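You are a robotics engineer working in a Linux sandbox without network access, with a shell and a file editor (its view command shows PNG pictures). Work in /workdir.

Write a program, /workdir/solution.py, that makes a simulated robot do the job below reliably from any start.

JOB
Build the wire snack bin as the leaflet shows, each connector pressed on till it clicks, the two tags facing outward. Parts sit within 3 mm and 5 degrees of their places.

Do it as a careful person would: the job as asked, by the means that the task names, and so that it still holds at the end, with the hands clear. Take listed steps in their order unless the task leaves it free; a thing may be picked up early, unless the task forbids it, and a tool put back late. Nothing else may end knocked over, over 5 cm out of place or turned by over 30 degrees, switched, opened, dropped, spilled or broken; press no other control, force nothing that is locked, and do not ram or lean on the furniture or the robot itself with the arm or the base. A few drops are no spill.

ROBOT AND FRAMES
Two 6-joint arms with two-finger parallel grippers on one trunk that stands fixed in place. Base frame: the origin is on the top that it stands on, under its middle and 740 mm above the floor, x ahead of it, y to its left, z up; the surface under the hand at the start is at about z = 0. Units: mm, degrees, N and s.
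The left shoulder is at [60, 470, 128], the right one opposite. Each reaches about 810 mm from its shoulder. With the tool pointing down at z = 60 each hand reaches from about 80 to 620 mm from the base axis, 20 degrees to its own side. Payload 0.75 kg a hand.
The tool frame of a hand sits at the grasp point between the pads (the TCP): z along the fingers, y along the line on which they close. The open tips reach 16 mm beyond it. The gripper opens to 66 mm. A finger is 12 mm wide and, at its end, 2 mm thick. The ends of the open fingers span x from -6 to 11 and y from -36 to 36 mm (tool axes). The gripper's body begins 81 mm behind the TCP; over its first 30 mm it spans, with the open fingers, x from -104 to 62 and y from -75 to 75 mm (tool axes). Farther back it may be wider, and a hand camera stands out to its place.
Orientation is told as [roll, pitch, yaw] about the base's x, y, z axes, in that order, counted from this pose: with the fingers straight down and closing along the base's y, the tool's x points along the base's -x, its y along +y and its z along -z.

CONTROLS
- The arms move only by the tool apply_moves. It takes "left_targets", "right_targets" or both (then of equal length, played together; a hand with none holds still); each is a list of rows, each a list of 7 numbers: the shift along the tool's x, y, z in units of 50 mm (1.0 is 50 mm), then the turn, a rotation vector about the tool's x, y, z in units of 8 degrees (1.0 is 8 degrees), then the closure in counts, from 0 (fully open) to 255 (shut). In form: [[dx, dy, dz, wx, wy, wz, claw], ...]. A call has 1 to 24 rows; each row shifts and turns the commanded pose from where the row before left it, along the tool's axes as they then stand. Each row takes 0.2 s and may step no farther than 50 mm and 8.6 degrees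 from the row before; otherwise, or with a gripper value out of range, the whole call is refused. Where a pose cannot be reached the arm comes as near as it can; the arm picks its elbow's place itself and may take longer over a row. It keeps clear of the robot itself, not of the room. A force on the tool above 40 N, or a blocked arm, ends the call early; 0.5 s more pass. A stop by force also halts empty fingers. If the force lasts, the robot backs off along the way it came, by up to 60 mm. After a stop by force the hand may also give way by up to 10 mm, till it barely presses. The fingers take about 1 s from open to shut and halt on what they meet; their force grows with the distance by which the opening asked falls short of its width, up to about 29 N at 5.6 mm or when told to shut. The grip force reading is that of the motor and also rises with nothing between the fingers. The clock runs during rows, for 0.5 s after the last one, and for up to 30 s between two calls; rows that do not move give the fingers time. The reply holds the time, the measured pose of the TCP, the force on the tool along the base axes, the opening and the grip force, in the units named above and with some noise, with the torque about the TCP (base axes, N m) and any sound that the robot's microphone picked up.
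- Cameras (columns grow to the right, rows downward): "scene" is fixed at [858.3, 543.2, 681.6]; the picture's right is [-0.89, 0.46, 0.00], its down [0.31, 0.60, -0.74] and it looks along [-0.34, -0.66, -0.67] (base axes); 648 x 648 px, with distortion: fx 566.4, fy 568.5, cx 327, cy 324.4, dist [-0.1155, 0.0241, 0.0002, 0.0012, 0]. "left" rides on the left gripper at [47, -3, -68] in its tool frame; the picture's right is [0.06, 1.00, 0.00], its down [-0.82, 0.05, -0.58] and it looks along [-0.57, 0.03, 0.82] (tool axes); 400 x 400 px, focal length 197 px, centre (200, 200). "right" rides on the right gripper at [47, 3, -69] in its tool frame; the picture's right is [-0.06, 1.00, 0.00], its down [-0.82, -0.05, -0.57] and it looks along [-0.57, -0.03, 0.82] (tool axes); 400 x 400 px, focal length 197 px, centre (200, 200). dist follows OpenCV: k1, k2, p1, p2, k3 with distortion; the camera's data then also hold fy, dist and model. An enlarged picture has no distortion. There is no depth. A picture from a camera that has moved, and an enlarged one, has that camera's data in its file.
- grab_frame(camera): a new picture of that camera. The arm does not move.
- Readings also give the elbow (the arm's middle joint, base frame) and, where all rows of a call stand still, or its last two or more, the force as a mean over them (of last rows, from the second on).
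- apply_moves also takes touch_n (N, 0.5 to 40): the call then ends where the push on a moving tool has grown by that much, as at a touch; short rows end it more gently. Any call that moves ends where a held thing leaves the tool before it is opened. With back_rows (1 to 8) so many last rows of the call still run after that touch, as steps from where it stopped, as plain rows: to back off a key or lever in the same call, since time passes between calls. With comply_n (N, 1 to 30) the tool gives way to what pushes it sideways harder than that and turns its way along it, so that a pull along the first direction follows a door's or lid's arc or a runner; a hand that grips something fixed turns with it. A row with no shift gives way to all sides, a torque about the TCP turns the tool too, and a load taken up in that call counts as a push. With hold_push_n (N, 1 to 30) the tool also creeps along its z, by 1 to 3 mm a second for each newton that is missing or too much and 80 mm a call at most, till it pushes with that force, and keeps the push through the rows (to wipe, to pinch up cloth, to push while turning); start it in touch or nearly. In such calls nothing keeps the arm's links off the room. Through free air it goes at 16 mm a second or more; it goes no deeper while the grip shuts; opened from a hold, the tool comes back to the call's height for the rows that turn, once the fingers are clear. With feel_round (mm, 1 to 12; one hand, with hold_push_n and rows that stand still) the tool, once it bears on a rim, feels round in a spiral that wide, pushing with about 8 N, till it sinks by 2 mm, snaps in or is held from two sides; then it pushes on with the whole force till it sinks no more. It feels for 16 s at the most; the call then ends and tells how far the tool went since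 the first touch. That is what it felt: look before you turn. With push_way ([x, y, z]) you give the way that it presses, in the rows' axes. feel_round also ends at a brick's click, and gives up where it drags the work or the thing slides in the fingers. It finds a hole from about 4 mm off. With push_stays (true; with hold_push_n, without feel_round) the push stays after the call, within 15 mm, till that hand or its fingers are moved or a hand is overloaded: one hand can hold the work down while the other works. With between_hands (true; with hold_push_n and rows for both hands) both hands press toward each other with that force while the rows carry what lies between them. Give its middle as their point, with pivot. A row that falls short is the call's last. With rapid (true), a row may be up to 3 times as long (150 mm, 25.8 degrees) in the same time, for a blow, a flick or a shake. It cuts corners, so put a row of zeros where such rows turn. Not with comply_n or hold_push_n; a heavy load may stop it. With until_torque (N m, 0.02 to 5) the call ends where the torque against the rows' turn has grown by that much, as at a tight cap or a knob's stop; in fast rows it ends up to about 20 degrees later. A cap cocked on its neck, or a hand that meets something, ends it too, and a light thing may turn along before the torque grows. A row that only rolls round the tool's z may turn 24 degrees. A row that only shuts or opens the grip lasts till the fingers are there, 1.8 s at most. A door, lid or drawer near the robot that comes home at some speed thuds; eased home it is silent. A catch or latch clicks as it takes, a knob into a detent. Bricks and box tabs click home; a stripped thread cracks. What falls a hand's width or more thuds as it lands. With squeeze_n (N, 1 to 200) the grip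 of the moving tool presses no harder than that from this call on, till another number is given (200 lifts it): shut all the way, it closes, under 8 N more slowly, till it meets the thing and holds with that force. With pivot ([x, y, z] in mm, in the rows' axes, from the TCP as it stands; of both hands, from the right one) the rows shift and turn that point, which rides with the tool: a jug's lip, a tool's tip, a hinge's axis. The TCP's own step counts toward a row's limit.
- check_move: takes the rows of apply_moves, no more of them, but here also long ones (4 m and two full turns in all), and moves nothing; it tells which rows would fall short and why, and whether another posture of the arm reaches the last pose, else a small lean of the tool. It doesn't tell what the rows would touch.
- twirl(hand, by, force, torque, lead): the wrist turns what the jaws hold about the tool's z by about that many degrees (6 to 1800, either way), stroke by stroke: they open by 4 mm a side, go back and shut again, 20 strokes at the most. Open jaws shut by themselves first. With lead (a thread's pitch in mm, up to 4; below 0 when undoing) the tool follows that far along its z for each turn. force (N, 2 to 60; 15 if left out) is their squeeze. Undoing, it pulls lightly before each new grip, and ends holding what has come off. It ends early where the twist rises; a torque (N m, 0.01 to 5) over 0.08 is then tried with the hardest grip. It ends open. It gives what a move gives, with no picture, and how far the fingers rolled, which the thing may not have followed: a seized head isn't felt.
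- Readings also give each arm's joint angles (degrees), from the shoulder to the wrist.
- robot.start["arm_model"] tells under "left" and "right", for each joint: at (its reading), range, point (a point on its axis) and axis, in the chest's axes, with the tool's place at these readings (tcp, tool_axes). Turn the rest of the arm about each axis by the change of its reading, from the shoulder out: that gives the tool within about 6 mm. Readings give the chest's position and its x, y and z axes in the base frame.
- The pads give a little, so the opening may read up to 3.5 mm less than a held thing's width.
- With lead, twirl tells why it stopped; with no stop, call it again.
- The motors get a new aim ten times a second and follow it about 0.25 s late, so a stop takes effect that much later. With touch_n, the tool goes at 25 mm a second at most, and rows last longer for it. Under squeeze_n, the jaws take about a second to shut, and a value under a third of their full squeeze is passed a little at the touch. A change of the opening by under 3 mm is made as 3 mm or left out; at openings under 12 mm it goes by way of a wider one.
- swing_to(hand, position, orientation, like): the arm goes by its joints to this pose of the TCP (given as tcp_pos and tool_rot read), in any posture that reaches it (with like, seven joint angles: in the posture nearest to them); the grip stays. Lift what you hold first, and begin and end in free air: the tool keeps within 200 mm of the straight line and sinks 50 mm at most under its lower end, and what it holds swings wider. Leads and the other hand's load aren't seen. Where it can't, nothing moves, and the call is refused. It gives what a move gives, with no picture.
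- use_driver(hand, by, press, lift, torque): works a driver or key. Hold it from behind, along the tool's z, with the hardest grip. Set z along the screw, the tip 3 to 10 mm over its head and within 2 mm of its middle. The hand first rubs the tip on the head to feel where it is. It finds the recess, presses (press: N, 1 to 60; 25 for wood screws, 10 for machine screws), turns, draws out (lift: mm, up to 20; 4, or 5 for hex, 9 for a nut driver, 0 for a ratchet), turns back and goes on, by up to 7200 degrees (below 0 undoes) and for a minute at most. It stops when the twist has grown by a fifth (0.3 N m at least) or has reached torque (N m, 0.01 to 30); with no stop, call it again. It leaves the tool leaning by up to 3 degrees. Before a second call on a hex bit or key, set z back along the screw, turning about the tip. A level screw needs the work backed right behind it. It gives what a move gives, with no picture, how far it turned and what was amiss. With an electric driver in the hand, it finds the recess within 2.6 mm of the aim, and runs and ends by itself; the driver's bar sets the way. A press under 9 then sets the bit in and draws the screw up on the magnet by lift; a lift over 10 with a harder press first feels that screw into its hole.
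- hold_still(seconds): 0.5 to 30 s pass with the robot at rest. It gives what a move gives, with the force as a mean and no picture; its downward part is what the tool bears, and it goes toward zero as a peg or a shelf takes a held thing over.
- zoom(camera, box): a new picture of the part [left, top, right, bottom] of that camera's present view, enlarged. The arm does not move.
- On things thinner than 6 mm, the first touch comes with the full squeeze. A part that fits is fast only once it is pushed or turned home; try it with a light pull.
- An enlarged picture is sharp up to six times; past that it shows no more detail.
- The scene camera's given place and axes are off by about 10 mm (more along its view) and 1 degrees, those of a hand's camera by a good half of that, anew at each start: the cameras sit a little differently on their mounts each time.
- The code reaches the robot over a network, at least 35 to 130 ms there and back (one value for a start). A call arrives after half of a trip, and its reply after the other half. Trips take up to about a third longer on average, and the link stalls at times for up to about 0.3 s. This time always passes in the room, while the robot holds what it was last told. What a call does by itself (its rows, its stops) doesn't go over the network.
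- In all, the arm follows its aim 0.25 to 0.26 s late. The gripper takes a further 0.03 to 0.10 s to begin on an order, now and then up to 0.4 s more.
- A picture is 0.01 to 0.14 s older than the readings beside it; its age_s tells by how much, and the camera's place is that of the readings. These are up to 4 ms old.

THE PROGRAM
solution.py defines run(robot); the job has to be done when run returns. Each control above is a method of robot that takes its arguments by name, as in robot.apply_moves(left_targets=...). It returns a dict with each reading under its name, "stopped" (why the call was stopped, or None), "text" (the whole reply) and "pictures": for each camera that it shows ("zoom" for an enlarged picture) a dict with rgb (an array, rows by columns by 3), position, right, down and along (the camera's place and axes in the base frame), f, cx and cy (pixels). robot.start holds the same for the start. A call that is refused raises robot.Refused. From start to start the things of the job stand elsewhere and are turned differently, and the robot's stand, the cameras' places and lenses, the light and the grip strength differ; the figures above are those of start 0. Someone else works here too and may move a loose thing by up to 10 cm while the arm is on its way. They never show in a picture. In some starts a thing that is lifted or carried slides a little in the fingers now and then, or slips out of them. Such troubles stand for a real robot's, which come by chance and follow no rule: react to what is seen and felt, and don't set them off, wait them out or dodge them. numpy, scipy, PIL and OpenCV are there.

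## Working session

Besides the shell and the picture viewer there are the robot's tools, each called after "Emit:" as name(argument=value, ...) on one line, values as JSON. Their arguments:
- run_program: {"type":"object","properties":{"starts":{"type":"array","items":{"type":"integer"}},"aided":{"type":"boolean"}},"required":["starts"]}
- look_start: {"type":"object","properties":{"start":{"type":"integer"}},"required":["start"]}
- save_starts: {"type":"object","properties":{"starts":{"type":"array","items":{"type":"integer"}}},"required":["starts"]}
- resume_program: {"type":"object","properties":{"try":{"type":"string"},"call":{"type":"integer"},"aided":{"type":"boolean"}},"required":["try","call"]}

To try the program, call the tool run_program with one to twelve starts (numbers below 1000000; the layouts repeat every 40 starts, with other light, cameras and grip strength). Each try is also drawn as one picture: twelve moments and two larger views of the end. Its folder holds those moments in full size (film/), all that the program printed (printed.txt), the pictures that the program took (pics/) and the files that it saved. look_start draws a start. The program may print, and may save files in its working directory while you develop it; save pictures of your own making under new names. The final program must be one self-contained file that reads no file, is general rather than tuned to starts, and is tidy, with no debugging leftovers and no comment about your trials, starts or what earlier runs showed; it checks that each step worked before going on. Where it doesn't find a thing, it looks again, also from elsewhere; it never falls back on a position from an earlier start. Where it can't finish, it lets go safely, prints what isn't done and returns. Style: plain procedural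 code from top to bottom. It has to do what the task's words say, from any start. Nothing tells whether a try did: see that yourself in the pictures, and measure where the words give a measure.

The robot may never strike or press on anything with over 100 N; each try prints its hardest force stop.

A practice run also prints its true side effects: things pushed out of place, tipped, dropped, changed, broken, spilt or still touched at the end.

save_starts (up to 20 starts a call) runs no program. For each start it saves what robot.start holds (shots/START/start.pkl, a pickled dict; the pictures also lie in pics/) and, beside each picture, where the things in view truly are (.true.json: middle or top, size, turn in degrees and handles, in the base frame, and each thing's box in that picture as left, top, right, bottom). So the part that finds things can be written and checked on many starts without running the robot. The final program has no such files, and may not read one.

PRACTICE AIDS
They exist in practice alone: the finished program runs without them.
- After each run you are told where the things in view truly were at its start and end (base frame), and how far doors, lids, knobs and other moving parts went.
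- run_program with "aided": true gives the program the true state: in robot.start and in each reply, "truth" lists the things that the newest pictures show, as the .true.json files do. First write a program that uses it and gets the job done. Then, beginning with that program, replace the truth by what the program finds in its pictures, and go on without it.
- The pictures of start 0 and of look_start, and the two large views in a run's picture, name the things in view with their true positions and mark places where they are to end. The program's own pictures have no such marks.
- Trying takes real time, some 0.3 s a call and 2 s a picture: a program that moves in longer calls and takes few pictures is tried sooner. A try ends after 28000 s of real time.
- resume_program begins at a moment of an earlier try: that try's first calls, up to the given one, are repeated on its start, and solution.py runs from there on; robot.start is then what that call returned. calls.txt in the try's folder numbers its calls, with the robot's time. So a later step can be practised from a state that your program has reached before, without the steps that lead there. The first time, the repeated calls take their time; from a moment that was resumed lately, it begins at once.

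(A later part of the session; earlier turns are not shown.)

```bash
cd /workdir; cat exp/devlog.py exp/e11.py exp/e12.py; cat tmp/lib.py tmp/p0.py tmp/p1.py tmp/p2.py tmp/tail.sh tmp/v1.py tmp/d3.py
```

```text
# ---- development logging
import pickle, time as _time, os as _os, traceback as _tb, base64 as _b64
LOG = []
_logf = open('log.txt', 'w')
_t0 = _time.time()
def _fmt(x):
    if isinstance(x, np.ndarray): return np.round(x, 1).tolist() if x.dtype.kind == 'f' else x.tolist()
    if isinstance(x, (float, np.floating)): return round(float(x), 2)
    if isinstance(x, (list, tuple)): return [_fmt(y) for y in x]
    return x
def log(*a):
    print(f'[{len(LOG)-1}|{_time.time()-_t0:.0f}|{_time.process_time():.0f}]', *[_fmt(x) for x in a], file=_logf, flush=True)
def brief(T):
    return np.round(np.r_[T[:3, 3], Rotation.from_matrix(T[:3, :3]).as_euler('xyz', degrees=True)], 1)
class Logged:
    def __init__(self, robot):
        self.r = robot; self.start = robot.start; self.Refused = robot.Refused
        LOG.append(('start', {}, self.strip(robot.start)))
    def strip(self, r):
        d = {k: v for k, v in r.items() if k not in ('pictures', 'text')}
        d['text'] = ''
        d['pictures'] = {c: {k: v for k, v in p.items() if k != 'rgb'} for c, p in r.get('pictures', {}).items()}
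        return d
    def __getattr__(self, name):
        f = getattr(self.r, name)
        def call(**k):
            try: r = f(**k)
            except self.Refused as e:
                log('REFUSED', name, str(e)); raise
            LOG.append((name, k, self.strip(r)))
            if name not in ('zoom', 'grab_frame'):
                x = [l for l in r['text'].split('\n') if l and not l.startswith(('time', 'left_', 'right_', 'chest', 'left joints allow', 'right joints allow'))]
                if x: log('  TEXT', name, x)
            return r
        return call
def save_log():
    pickle.dump(LOG, open('log.pkl', 'wb'))
def checkpoint(room, name=''):
    """Saves the room, so that a try can be resumed from here."""
    d = {k: v for k, v in vars(room).items() if k not in ('robot', 'lenses', 'grasps')}
    shapes = [t.shape for t in room.things]
    for t in room.things: t.shape = None
    pickle.dump(d, open(f'room_{len(LOG)-1:04d}.pkl', 'wb'))
    for t, s in zip(room.things, shapes): t.shape = s
    log('CHECKPOINT', name)
def true_of(thing):
    """The truth nearest to a thing, from the newest picture (aided runs only)."""
    for l in LOG[::-1]:
        if l[2].get('truth') and l[2]['pictures']:
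            ts = [t for t in l[2]['truth'] if thing.kind in t['name']]
            if not ts: return None
            t = min(ts, key=lambda t: np.linalg.norm(t['centre'] - thing.pose[:3, 3]))
            return ['off', thing.pose[:3, 3] - t['centre'], 'yaw', bearing(thing.pose[:3, 0]), t['yaw'], 'tilt', np.degrees(np.arccos(min(1, thing.pose[2, 2]))), t['tilt']]
def restored(robot):
    import zlib
    room = SimpleNamespace(**pickle.loads(zlib.decompress(_b64.b64decode(SAVED))))
    room.robot, room.grasps = Logged(robot), {}
    for t in room.things: t.shape = SHAPES[t.kind]
    room.lenses = {c: room.robot.grab_frame(camera=c)['pictures'][c] for c in ('scene', 'left', 'right')}
    LOG[0][2]['pictures'] = {c: {k: v for k, v in p.items() if k != 'rgb'} for c, p in room.lenses.items()}
    checkpoint(room, 'calibrated (restored)')
    return room

def run(robot):
    try:
        if SAVED: room = restored(robot)
        else:
            room = new_room(Logged(robot))
            survey(room); checkpoint(room, 'surveyed')
            calibrate(room); room.margin = 22
            find_small_things(room)
            T = room.floor.pose
            if -T[:3, 1] @ (SHOULDER['left'] - T[:3, 3]) < 0: room.floor.pose = T @ spin(2, 180)
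            checkpoint(room, 'calibrated')
        for seat in GRID_SEATS[sum(t.base is room.floor for t in things_of(room, 'grid')):]:
            bring(room, max((t for t in things_of(room, 'grid') if t.base is room.rack), key=lambda t: t.pose[0, 3]), seat); checkpoint(room, 'grid')
        for seat in CONNECTOR_SEATS[sum(t.base is room.floor for t in things_of(room, 'connector')):]:
            c = min((t for t in things_of(room, 'connector') if t.base is None), key=lambda t: length(t.pose[:3, 3] - SHOULDER['left']))
            bring(room, c, seat); press_home(room, c); checkpoint(room, 'connector')
        for w, seat in list(TAG_SEATS.items())[sum(t.base is room.floor for t in things_of(room, 'tag')):]:
            bring(room, [t for t in things_of(room, 'tag') if t.word == w][0], seat); checkpoint(room, 'tag')
        for arm in room.arms.values(): park(room, arm)
    except Exception:
        log(_tb.format_exc())
    finally:
        save_log()

def truth_near(room, kind, p):
    look(room, 'scene', np.array(p, float), 120)
    ts = [t for t in LOG[-1][2]['truth'] if kind in t['name']]
    t = min(ts, key=lambda t: np.linalg.norm(np.array(t['centre']) - p))
    log('   TRUTH', t['centre'], 'yaw', t['yaw'], 'tilt', t['tilt'], {s: (a.width, np.round(a.force, 1).tolist(), brief(a.tool).tolist()) for s, a in room.arms.items() if s == 'right'})
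    return t

def flat_grid(room, g, p):
    t = truth_near(room, 'grid', p)
    v = look(room, 'scene', np.array(t['centre'], float), 120)
    best = (-1, None)
    for T in sweep(v, g.shape.marks, [shift(z=2) @ spin(2, a) @ spin(0, 90) for a in range(0, 90, 2)], np.array(t['centre'], float), (20, 20), 2, 2):
        g.pose = T
        n, share = fit(room, [v], [g], [(8, .5, 8, .5, 5, .5)], (5, 3, 1.5))[0]
        log('flat?', n, share, brief(g.pose))
        if n * share > best[0]: best = (n * share, g.pose)
    g.pose = best[1]

def flat_pick(room, arm, g, local, opening):
    """Tool straight down; its y along the grid's z (or x), tip at the grid's point local."""
    best = (np.inf, None)
    for a in g.shape.alike:
        P = g.pose @ a
        if P[2, 1] < 0: continue
        for flip in (1, -1):
            y = P[:3, 2] * flip * [1, 1, 0]; y = unit(y); z = -EZ
            T = pose(np.array([np.cross(y, z), y, z]).T, carry(P, local) * [1, 1, 0] + 16 * EZ)
            c = posture_cost(joints_for(arm.side, T))
            if c < best[0]: best = (c, T, a)
    _, T, a = best
    travel(room, arm, joints_for(arm.side, shift(z=45) @ T), opening)
    views = views_of(room, arm, g.pose[:3, 3], 100)
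    before = g.pose
    log(locate(room, views, g, (6, 3, 6, 2, 4, 2)), brief(g.pose))
    T = shift(*(g.pose[:3, 3] - before[:3, 3])) @ T
    glide(room, arm, shift(z=14) @ T); settle(room, arm, shift(z=9) @ T, -EZ, (0, 0, 16), across=1.0)
    left = ease_to(room, arm, shift(z=-4) @ T, -EZ, step=2.5, limit=4)
    log('touch', left, brief(arm.tool), arm.force)
    relax(room, arm)
    look(room, arm.side, carry(arm.tool, (0, 0, 16)), 40)
    set_fingers(room, arm, 0)
    truth_near(room, 'grid', g.pose[:3, 3])
    look(room, arm.side, carry(arm.tool, (0, 0, 16)), 40)
    for h in (10, 25, 60, 40):
        glide(room, arm, shift(z=h) @ arm.tool)
        t = truth_near(room, 'grid', arm.tool[:3, 3])
    room.robot.hold_still(seconds=10)
    t = truth_near(room, 'grid', arm.tool[:3, 3])
    glide(room, arm, arm.tool @ spin(0, 30)); truth_near(room, 'grid', arm.tool[:3, 3])
    glide(room, arm, arm.tool @ spin(0, -30)); truth_near(room, 'grid', arm.tool[:3, 3])
    glide(room, arm, shift(z=8 + (112 if t['tilt'] < 45 or t['tilt'] > 135 else 0)) @ T)
    set_fingers(room, arm, opening)
    glide(room, arm, shift(z=60) @ arm.tool)
    park(room, arm)

def run(robot):
    try:
        room = restored(robot)
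        g = min((t for t in things_of(room, 'grid') if t.base is room.rack), key=lambda t: abs(t.pose[0, 3] - 450))
        arm = room.arms['right']; step = SimpleNamespace(arm=arm, tool=min((pose(TOOL_DOWN @ about(2, f), (0, 0, 62.5)) for f in (0, 180)), key=lambda G: posture_cost(joints_for('right', g.pose @ G))), opening=22, width=2.9)
        travel(room, arm, joints_for(arm.side, g.pose @ step.tool @ shift(z=-BACK_OFF)), step.opening)
        views = views_of(room, arm, g.pose[:3, 3], 100)
        confirm(room.rack, *locate(room, views, room.rack))
        T = g.pose @ step.tool
        close_in(room, arm, T)
        shut_on(room, g, step, T)
        for _ in range(3): glide(room, arm, shift(z=12) @ arm.tool)
        arm.grip = inverse(pose(TOOL_DOWN, (0, 0, 62.5)))
        x, y = every(range(300, 560, 20), range(-560, -100, 20))
        spots = np.c_[x, y, np.full(len(x), 10), 0 * x]
        gap = gaps(solids_of(others(room, g)), spots, 150, False)
        spot = spots[np.argmax(np.minimum(gap, 130) - 0.2 * np.abs(x - 450) - 0.05 * np.abs(y + 300)), :3]
        log('spot', spot, gap.max())
        spot = np.array([440, -420, 0.])
        T = pose(about(2, 90) @ about(0, 0) @ TOOL_DOWN, spot + (50, 0, 135))
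        travel(room, arm, joints_for(arm.side, T))
        glide(room, arm, shift(z=-14) @ T); truth_near(room, 'grid', spot)
        arm.held = None; set_fingers(room, arm, 22); glide(room, arm, shift(z=35) @ arm.tool); truth_near(room, 'grid', spot)
        glide(room, arm, shift(x=40) @ arm.tool); glide(room, arm, shift(z=-35) @ arm.tool); glide(room, arm, shift(x=-60) @ arm.tool); glide(room, arm, shift(z=50) @ arm.tool); truth_near(room, 'grid', spot)
        park(room, arm)
        flat_grid(room, g, spot); checkpoint(room, 'flat')
        flat_pick(room, arm, g, (0, 0, 0), 42)
        flat_grid(room, g, spot)
        flat_pick(room, arm, g, (0, 0, 56), 22)
    except Exception:
        log(_tb.format_exc())
    finally:
        save_log()
import pickle,sys,glob,json,time,os
sys.path.insert(0,'/workdir/tmp'); from mont import mont
for _f in sorted(glob.glob('/workdir/src/*.py')): exec(compile(open(_f).read(),_f,'exec'))
np.set_printoptions(precision=1,suppress=True,linewidth=200)
def brief(T): return np.round(np.r_[T[:3,3],Rotation.from_matrix(T[:3,:3]).as_euler('xyz',degrees=True)],1)
def _fmt(x):
    if isinstance(x, np.ndarray): return np.round(x, 1).tolist() if x.dtype.kind == 'f' else x.tolist()
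    if isinstance(x, (float, np.floating)): return round(float(x), 2)
    if isinstance(x, (list, tuple)): return [_fmt(y) for y in x]
    return x
QUIET=[False]
def log(*a):
    if not QUIET[0]: print(*[_fmt(x) for x in a])
def load_pic(f):
    j=json.load(open(f[:-4]+'.json')); j['rgb']=cv2.imread(f)[:,:,::-1].copy(); return j
def load_run(run):
    L=pickle.load(open(run+'/log.pkl','rb'))
    files=sorted(glob.glob(run+'/pics/*.png'),key=lambda f:int(f.split('/')[-1].split('_')[0]))
    idx=[i for i,l in enumerate(L) if i and l[2]['pictures']]
    return L,dict(zip(idx,files[len(files)-len(idx):]))
def fake_room(start):
    room=SimpleNamespace(robot=None,arms={s:new_arm(start,s) for s in SIDES},clicks=0,things=[],scene_pose=camera_pose(start['pictures']['scene']),white={},chance=np.random.default_rng(0),margin=22,lenses=start['pictures'])
    take_in(room,start); return room
def grep_log(t):
    pass
def draw(room,view,things,k=1,all_marks=False):
    im=cv2.resize(np.clip(view.rgb[:,:,::-1],0,255).astype(np.uint8),None,fx=k,fy=k,interpolation=cv2.INTER_CUBIC)
    solids=solids_of(others(room,*things)+list(things),True)
    for t in things:
        m=moved_marks(t.pose,marks_of(room,t,things)); m=m[visible(view,m,solids)]
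        for a,b in zip(project(view,m[:,AT]-m[:,ALONG])[0],project(view,m[:,AT]+m[:,ALONG])[0]):
            cv2.line(im,tuple((((a+.5)*k-.5)*16).astype(int)),tuple((((b+.5)*k-.5)*16).astype(int)),(0,255,0),1,cv2.LINE_AA,4)
    return im
import warnings; warnings.simplefilter('ignore')
def true_of(t): return ''
def checkpoint(room,name=''): pass
class Replay:
    class Refused(Exception): pass
    def __init__(s,run,at):
        s.L,s.files=load_run(run); s.at=at; s.start=s.L[0][2]
        for c in s.start['pictures']: s.start['pictures'][c]['rgb']=np.zeros((648 if c=='scene' else 400,)*2+(3,),np.uint8)
    def __getattr__(s,name):
        def call(**k):
            if s.at+1>=len(s.L) or s.L[s.at+1][0]!=name: raise EOFError(f'{s.at+1}: {name}')
            s.at+=1; r=s.L[s.at][2]
            for c in r['pictures']: r['pictures'][c]['rgb']=cv2.imread(s.files[s.at])[:,:,::-1].copy()
            return r
        return call
def room_at(run,n):
    """The room of the last checkpoint up to call n, with a replaying robot."""
    run='runs/'+run; f=[f for f in sorted(glob.glob(run+'/room_*.pkl')) if int(f[-8:-4])<=n][-1]
    room=SimpleNamespace(**pickle.load(open(f,'rb'))); room.robot=Replay(run,int(f[-8:-4])); room.lenses=room.robot.start['pictures']; room.grasps={}
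    for t in room.things: t.shape=SHAPES[t.kind]
    return room
def views_at(room,first,last):
    """Replays the readings up to these calls and gives their pictures as views."""
    R=room.robot; out=[]
    for i in range(R.at+1,last+1):
        name,k,r=R.L[i]
        if name=='zoom':
            if i>=first: R.at=i-1; out.append(new_view(room,k['camera'],R.zoom()['pictures']['zoom']))
        elif 'left_tcp_pos' in r: take_in(room,r)
    R.at=last; return out
def draw_fit(room,views,things,reach=1.2,size=600):
    ims=[]; S=observe(room,views,things,[marks_of(room,t,things) for t in things],reach)
    for v,view in enumerate(views):
        k=size/view.size; im=cv2.resize(np.clip(view.rgb[:,:,::-1],0,255).astype(np.uint8),(size,size),interpolation=cv2.INTER_CUBIC)
        for s in S:
            if s.view==v:
                px,sc=project(view,carry(things[s.thing].pose,s.points)); err=((s.found-px)*s.across).sum(1); ok=s.counts&(np.abs(err)<np.maximum(.55*sc,.7))
                for p,o in zip(px,ok): cv2.circle(im,tuple((((p+.5)*k-.5)*16).astype(int)),24,(0,255,0) if o else (0,0,255),-1,cv2.LINE_AA,4)
        ims.append(im)
    return ims
def show(ims,cols=3,size=600):
    os.path.exists('tmp/a.png') and os.remove('tmp/a.png'); mont(ims,cols,size)
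exec(open('tmp/lib.py').read())
QUIET[0]=True; LAY=pickle.load(open('tmp/layouts.pkl','rb')); GR={}
def make(s,flip=0,floor=None):
    l=LAY[s]; room=new_room(SimpleNamespace(start=pickle.load(open(f'shots/{s}/start.pkl','rb')))); room.grasps=GR; room.margin=22
    room.floor=add_thing(room,'floor',(l['floor'] if floor is None else floor)@spin(2,flip)); room.rack=add_thing(room,'rack',l['rack'])
    for S in RACK_SLOTS: add_thing(room,'grid',l['rack']@S,room.rack)
    add_thing(room,'leaflet',l['leaflet']); add_thing(room,'board',l['board'])
    for k,T,w in l['small']: add_thing(room,k,T).word=w
    return room
def dry(room):
    out=[]
    def do(thing,seat,tag):
        try:
            st=plan(room,thing,seat); c=st.total; txt=st.arm.side[0]
            txt+="~"*int(thing.kind=="grid" and abs(st.tool[1,2])>.1); st.arm.held,st.arm.grip=thing,inverse(st.tool); s2=plan(room,thing,seat); st.arm.held=None; txt+={'fit':'','hand over':'H','put down':'P'}[s2.action]
        except Setback: c=99; txt='!'
        for a in room.arms.values(): a.held=None
        thing.pose,thing.base=room.floor.pose@seat,room.floor; out.append(f'{txt}{c:.1f}')
    for seat in GRID_SEATS: do(max((t for t in things_of(room,'grid') if t.base is room.rack),key=lambda t:t.pose[0,3]),seat,'g')
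    out.append('|'); pr=[]
    for seat in CONNECTOR_SEATS:
        do(min((t for t in things_of(room,'connector') if t.base is None),key=lambda t:length(t.pose[:3,3]-SHOULDER['left'])),seat,'c'); pr.append(press_options(room,room.floor.pose@seat)[0])
    out.append('press %.1f |'%max(pr))
    for w,seat in TAG_SEATS.items(): do([t for t in things_of(room,'tag') if t.word==w][0],seat,'t')
    return ' '.join(out)
if __name__=='__main__':
  for s in map(int,sys.argv[1:]):
    T=LAY[s]['floor']; front=-T[:3,1]; flip=0 if front@unit(SHOULDER['left']-T[:3,3])>0 else 180
    t0=time.time(); print(s,brief(T@spin(2,flip))[[0,1,5]],dry(make(s,flip)),'%.0fs'%(time.time()-t0),flush=True)
exec(open('tmp/p0.py').read().split("if __name__")[0])
for s in map(int,sys.argv[1:]):
    T=LAY[s]['floor']
    for flip in (0,180):
        t0=time.time(); print(s,brief(T@spin(2,flip))[[0,1,5]],dry(make(s,flip)),'%.0fs'%(time.time()-t0),flush=True)
exec(open('tmp/p0.py').read().split("if __name__")[0])
ims=[]
for s in range(20):
    room=make(s); im=np.full((340,560,3),255,np.uint8)
    px=lambda p:(int(280+p[1]*0.47-15),int((p[0]-30)*0.47))
    for t in room.things:
        for so in t.shape.solids:
            T=t.pose@so.pose
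            if so.is_round: cv2.circle(im,px(T[:3,3]),int(so.half[0]*.47),(0,0,0),1)
            else:
                c=carry(T,np.array(list(itertools.product((-1,1),repeat=3)))*so.half)
                cv2.polylines(im,[cv2.convexHull(np.array([px(p) for p in c]))],True,{'leaflet':(200,0,0),'tag':(0,0,255),'rack':(0,120,200),'board':(0,120,200)}.get(t.kind,(0,0,0)),1)
    for sd in SIDES: cv2.circle(im,px(SHOULDER[sd]),int(590*.47),(0,200,0),1); cv2.circle(im,px(SHOULDER[sd]),5,(0,200,0),-1)
    cv2.putText(im,str(s),(270,25),0,.8,(0,0,0),2); ims.append(im)
cv2.imwrite('tmp/a.png',np.vstack([np.hstack(ims[i:i+4]) for i in range(0,20,4)]))
#!/bin/bash
# usage: tail.sh RUNDIR [N]
awk '/CHECKPOINT calibrated/{f=1} f' runs/$1/log.txt | grep -v -e '\] search' -e 'connector?' -e '^    [a-z^~ ]' | cut -c1-${3:-230} | tail -${2:-40}
exec(open('tmp/lib.py').read())
run=sys.argv[1]; L,files=load_run('runs/'+run)
ims=[cv2.imread(files[i]) for i in files if int(sys.argv[2])<=i<=int(sys.argv[3])]
print([(i,L[i][1].get('camera')) for i in files if int(sys.argv[2])<=i<=int(sys.argv[3])])
show(ims,3,int(sys.argv[4]) if len(sys.argv)>4 else 500)
exec(open('tmp/d2.py').read().split("if __name__")[0])
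def act(room):
    for seat in GRID_SEATS[sum(t.base is room.floor for t in things_of(room, 'grid')):]:
        bring(room, max((t for t in things_of(room, 'grid') if t.base is room.rack), key=lambda t: t.pose[0, 3]), seat)
_g=gauge; IMS=[]
def gauge(room,arm,views,also=()):
    _g(room,arm,views,also)
    if room.robot.at==int(sys.argv[3]): IMS.extend(draw_fit(room,views,[arm.held,*also],size=660)); raise EOFError
QUIET[0]=True
room=rerun(sys.argv[1],int(sys.argv[2]),act); show(IMS,3,660)
```

View /workdir/start0/pics/000_scene.png

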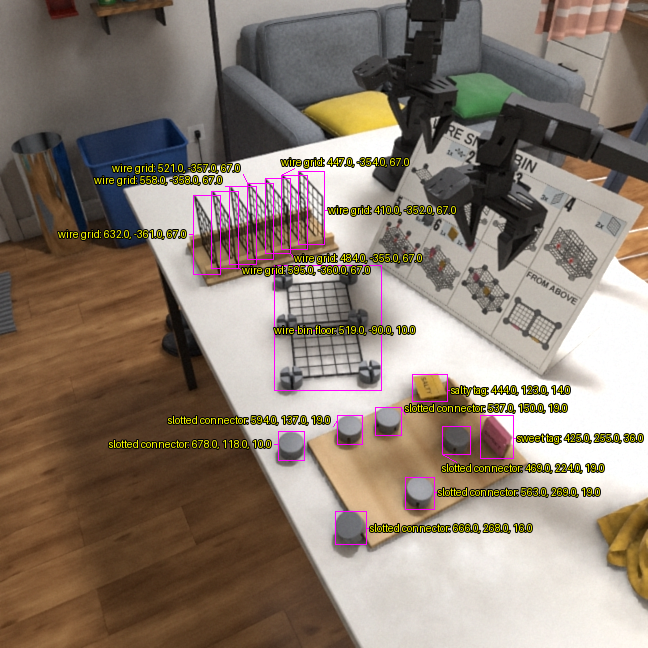

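```bash
cd /workdir; python3 tmp/p2.py; cat tmp/d2.py tmp/d4.py; ls runs | tr '\n' ' '
```

```text
exec(open('tmp/lib.py').read())
def rerun(run,n,action,hook=None):
    room=room_at(run,n)
    try: action(room)
    except (EOFError,Setback) as e: print('END',repr(e))
    return room
KEEP=[]
_views_of=views_of
def views_of(*a):
    KEEP.append(_views_of(*a)); return KEEP[-1]
if __name__=='__main__':
    def act(room):
        c = min((t for t in things_of(room, 'connector') if t.base is None), key=lambda t: length(t.pose[:3, 3] - SHOULDER['left']))
        bring(room,c,CONNECTOR_SEATS[2])
    QUIET[0]=True; room=rerun('018_start4',650,act); V=KEEP[-1]; c=room.arms['left'].held
    m=moved_marks(c.pose,c.shape.marks); solids=solids_of(room.things,True); v=V[0]
    wires=np.vstack([moved_wires(t.pose,t.shape.wires) for t in room.things])
    sh=visible(v,m,solids); print(facing(v.pose[:3,3],m).sum(),sh.sum(),unmistakable(v,m[sh],wires,1.2).sum())
# re-fits every gauge of a recorded run from the logged poses, against the truth: usage d4.py RUN [CALL to draw]
exec(open('tmp/d2.py').read().split("if __name__")[0])
import re,ast
run=sys.argv[1]; lines=open(f'runs/{run}/log.txt').read().split('\n')
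def P(b): return pose(Rotation.from_euler('xyz',b[3:],degrees=True).as_matrix(),b[:3])
rng=np.random.default_rng(1); rows=[]
for i,l in enumerate(lines):
    if 'grip change' not in l: continue
    n=int(l[1:l.index('|')]); 
    if len(sys.argv)>2 and n!=int(sys.argv[2]): continue
    seen={m[1]:(P(ast.literal_eval(m[4])),m[2],m[3]) for k in lines[i-3:i] if k.startswith(f'[{n}|') for m in [re.search(r'seen (\w+) (\d+) ([\d.]+) (\[[^\]]*\])',k)] if m}
    if 'floor' not in seen: continue
    kind=[k for k in seen if k!='floor'][0]
    room=room_at(run,n); L=room.robot.L; first=n
    while L[first-1][0]=='zoom': first-=1
    views=views_at(room,first,n); arm=room.arms[views[0].camera]
    thing=min((t for t in things_of(room,kind) if t.base is not room.floor),key=lambda t:length(t.pose[:3,3]-seen[kind][0][:3,3]))
    thing.base=None; thing.pose=seen[kind][0]@nudge(rng.normal(0,np.array(HELD[kind])/4)*TO_RADIANS); arm.held=thing; arm.grip=inverse(arm.tool)@thing.pose
    move_thing(room,room.floor,shift(*rng.normal(0,1.5,3))@seen['floor'][0]); QUIET[0]=True; t0=time.time()
    res=[]; _c=confirm
    def confirm(t,shown,share): res.append((shown,round(float(share),2)))
    gauge(room,arm,views,[room.floor])
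    tr=L[n][2]['truth']; tr=sum((L[k][2]['truth'] for k in range(first,n+1)),[])
    tf=[t for t in tr if 'floor' in t['name']][0]; tg=min((t for t in tr if kind in t['name']),key=lambda t:length(t['centre']-thing.pose[:3,3]))
    rel=lambda F,G:(G[:3,3]-tg['centre'])-(F[:3,3]-tf['centre']+[0,0,10])
    print(n,kind,'old',rel(seen['floor'][0],seen[kind][0]),seen['floor'][1:],seen[kind][1:],'new',rel(room.floor.pose,thing.pose),res,'%.1fs'%(time.time()-t0))
    if len(sys.argv)>2: show(draw_fit(room,views,[thing,room.floor],size=660),3,660)
002_start0 003_start4 004_start0 005_start18 005_start5 005_start7 006_start18 007_start18 008_start18 009_start18 009_start5 010_start18 011_start18 012_start18 013_start18 014_start10 014_start11 014_start17 014_start2 014_start8 014_start9 015_start0 015_start11 015_start14 015_start4 015_start8 015_start9 016_start0 016_start8 016_start9 017_start15 017_start4 018_start15 018_start4 018_start7 019_start11 019_start15 019_start4 019_start7 020_start11 021_start11 022_start11 023_start11 024_start11 
```

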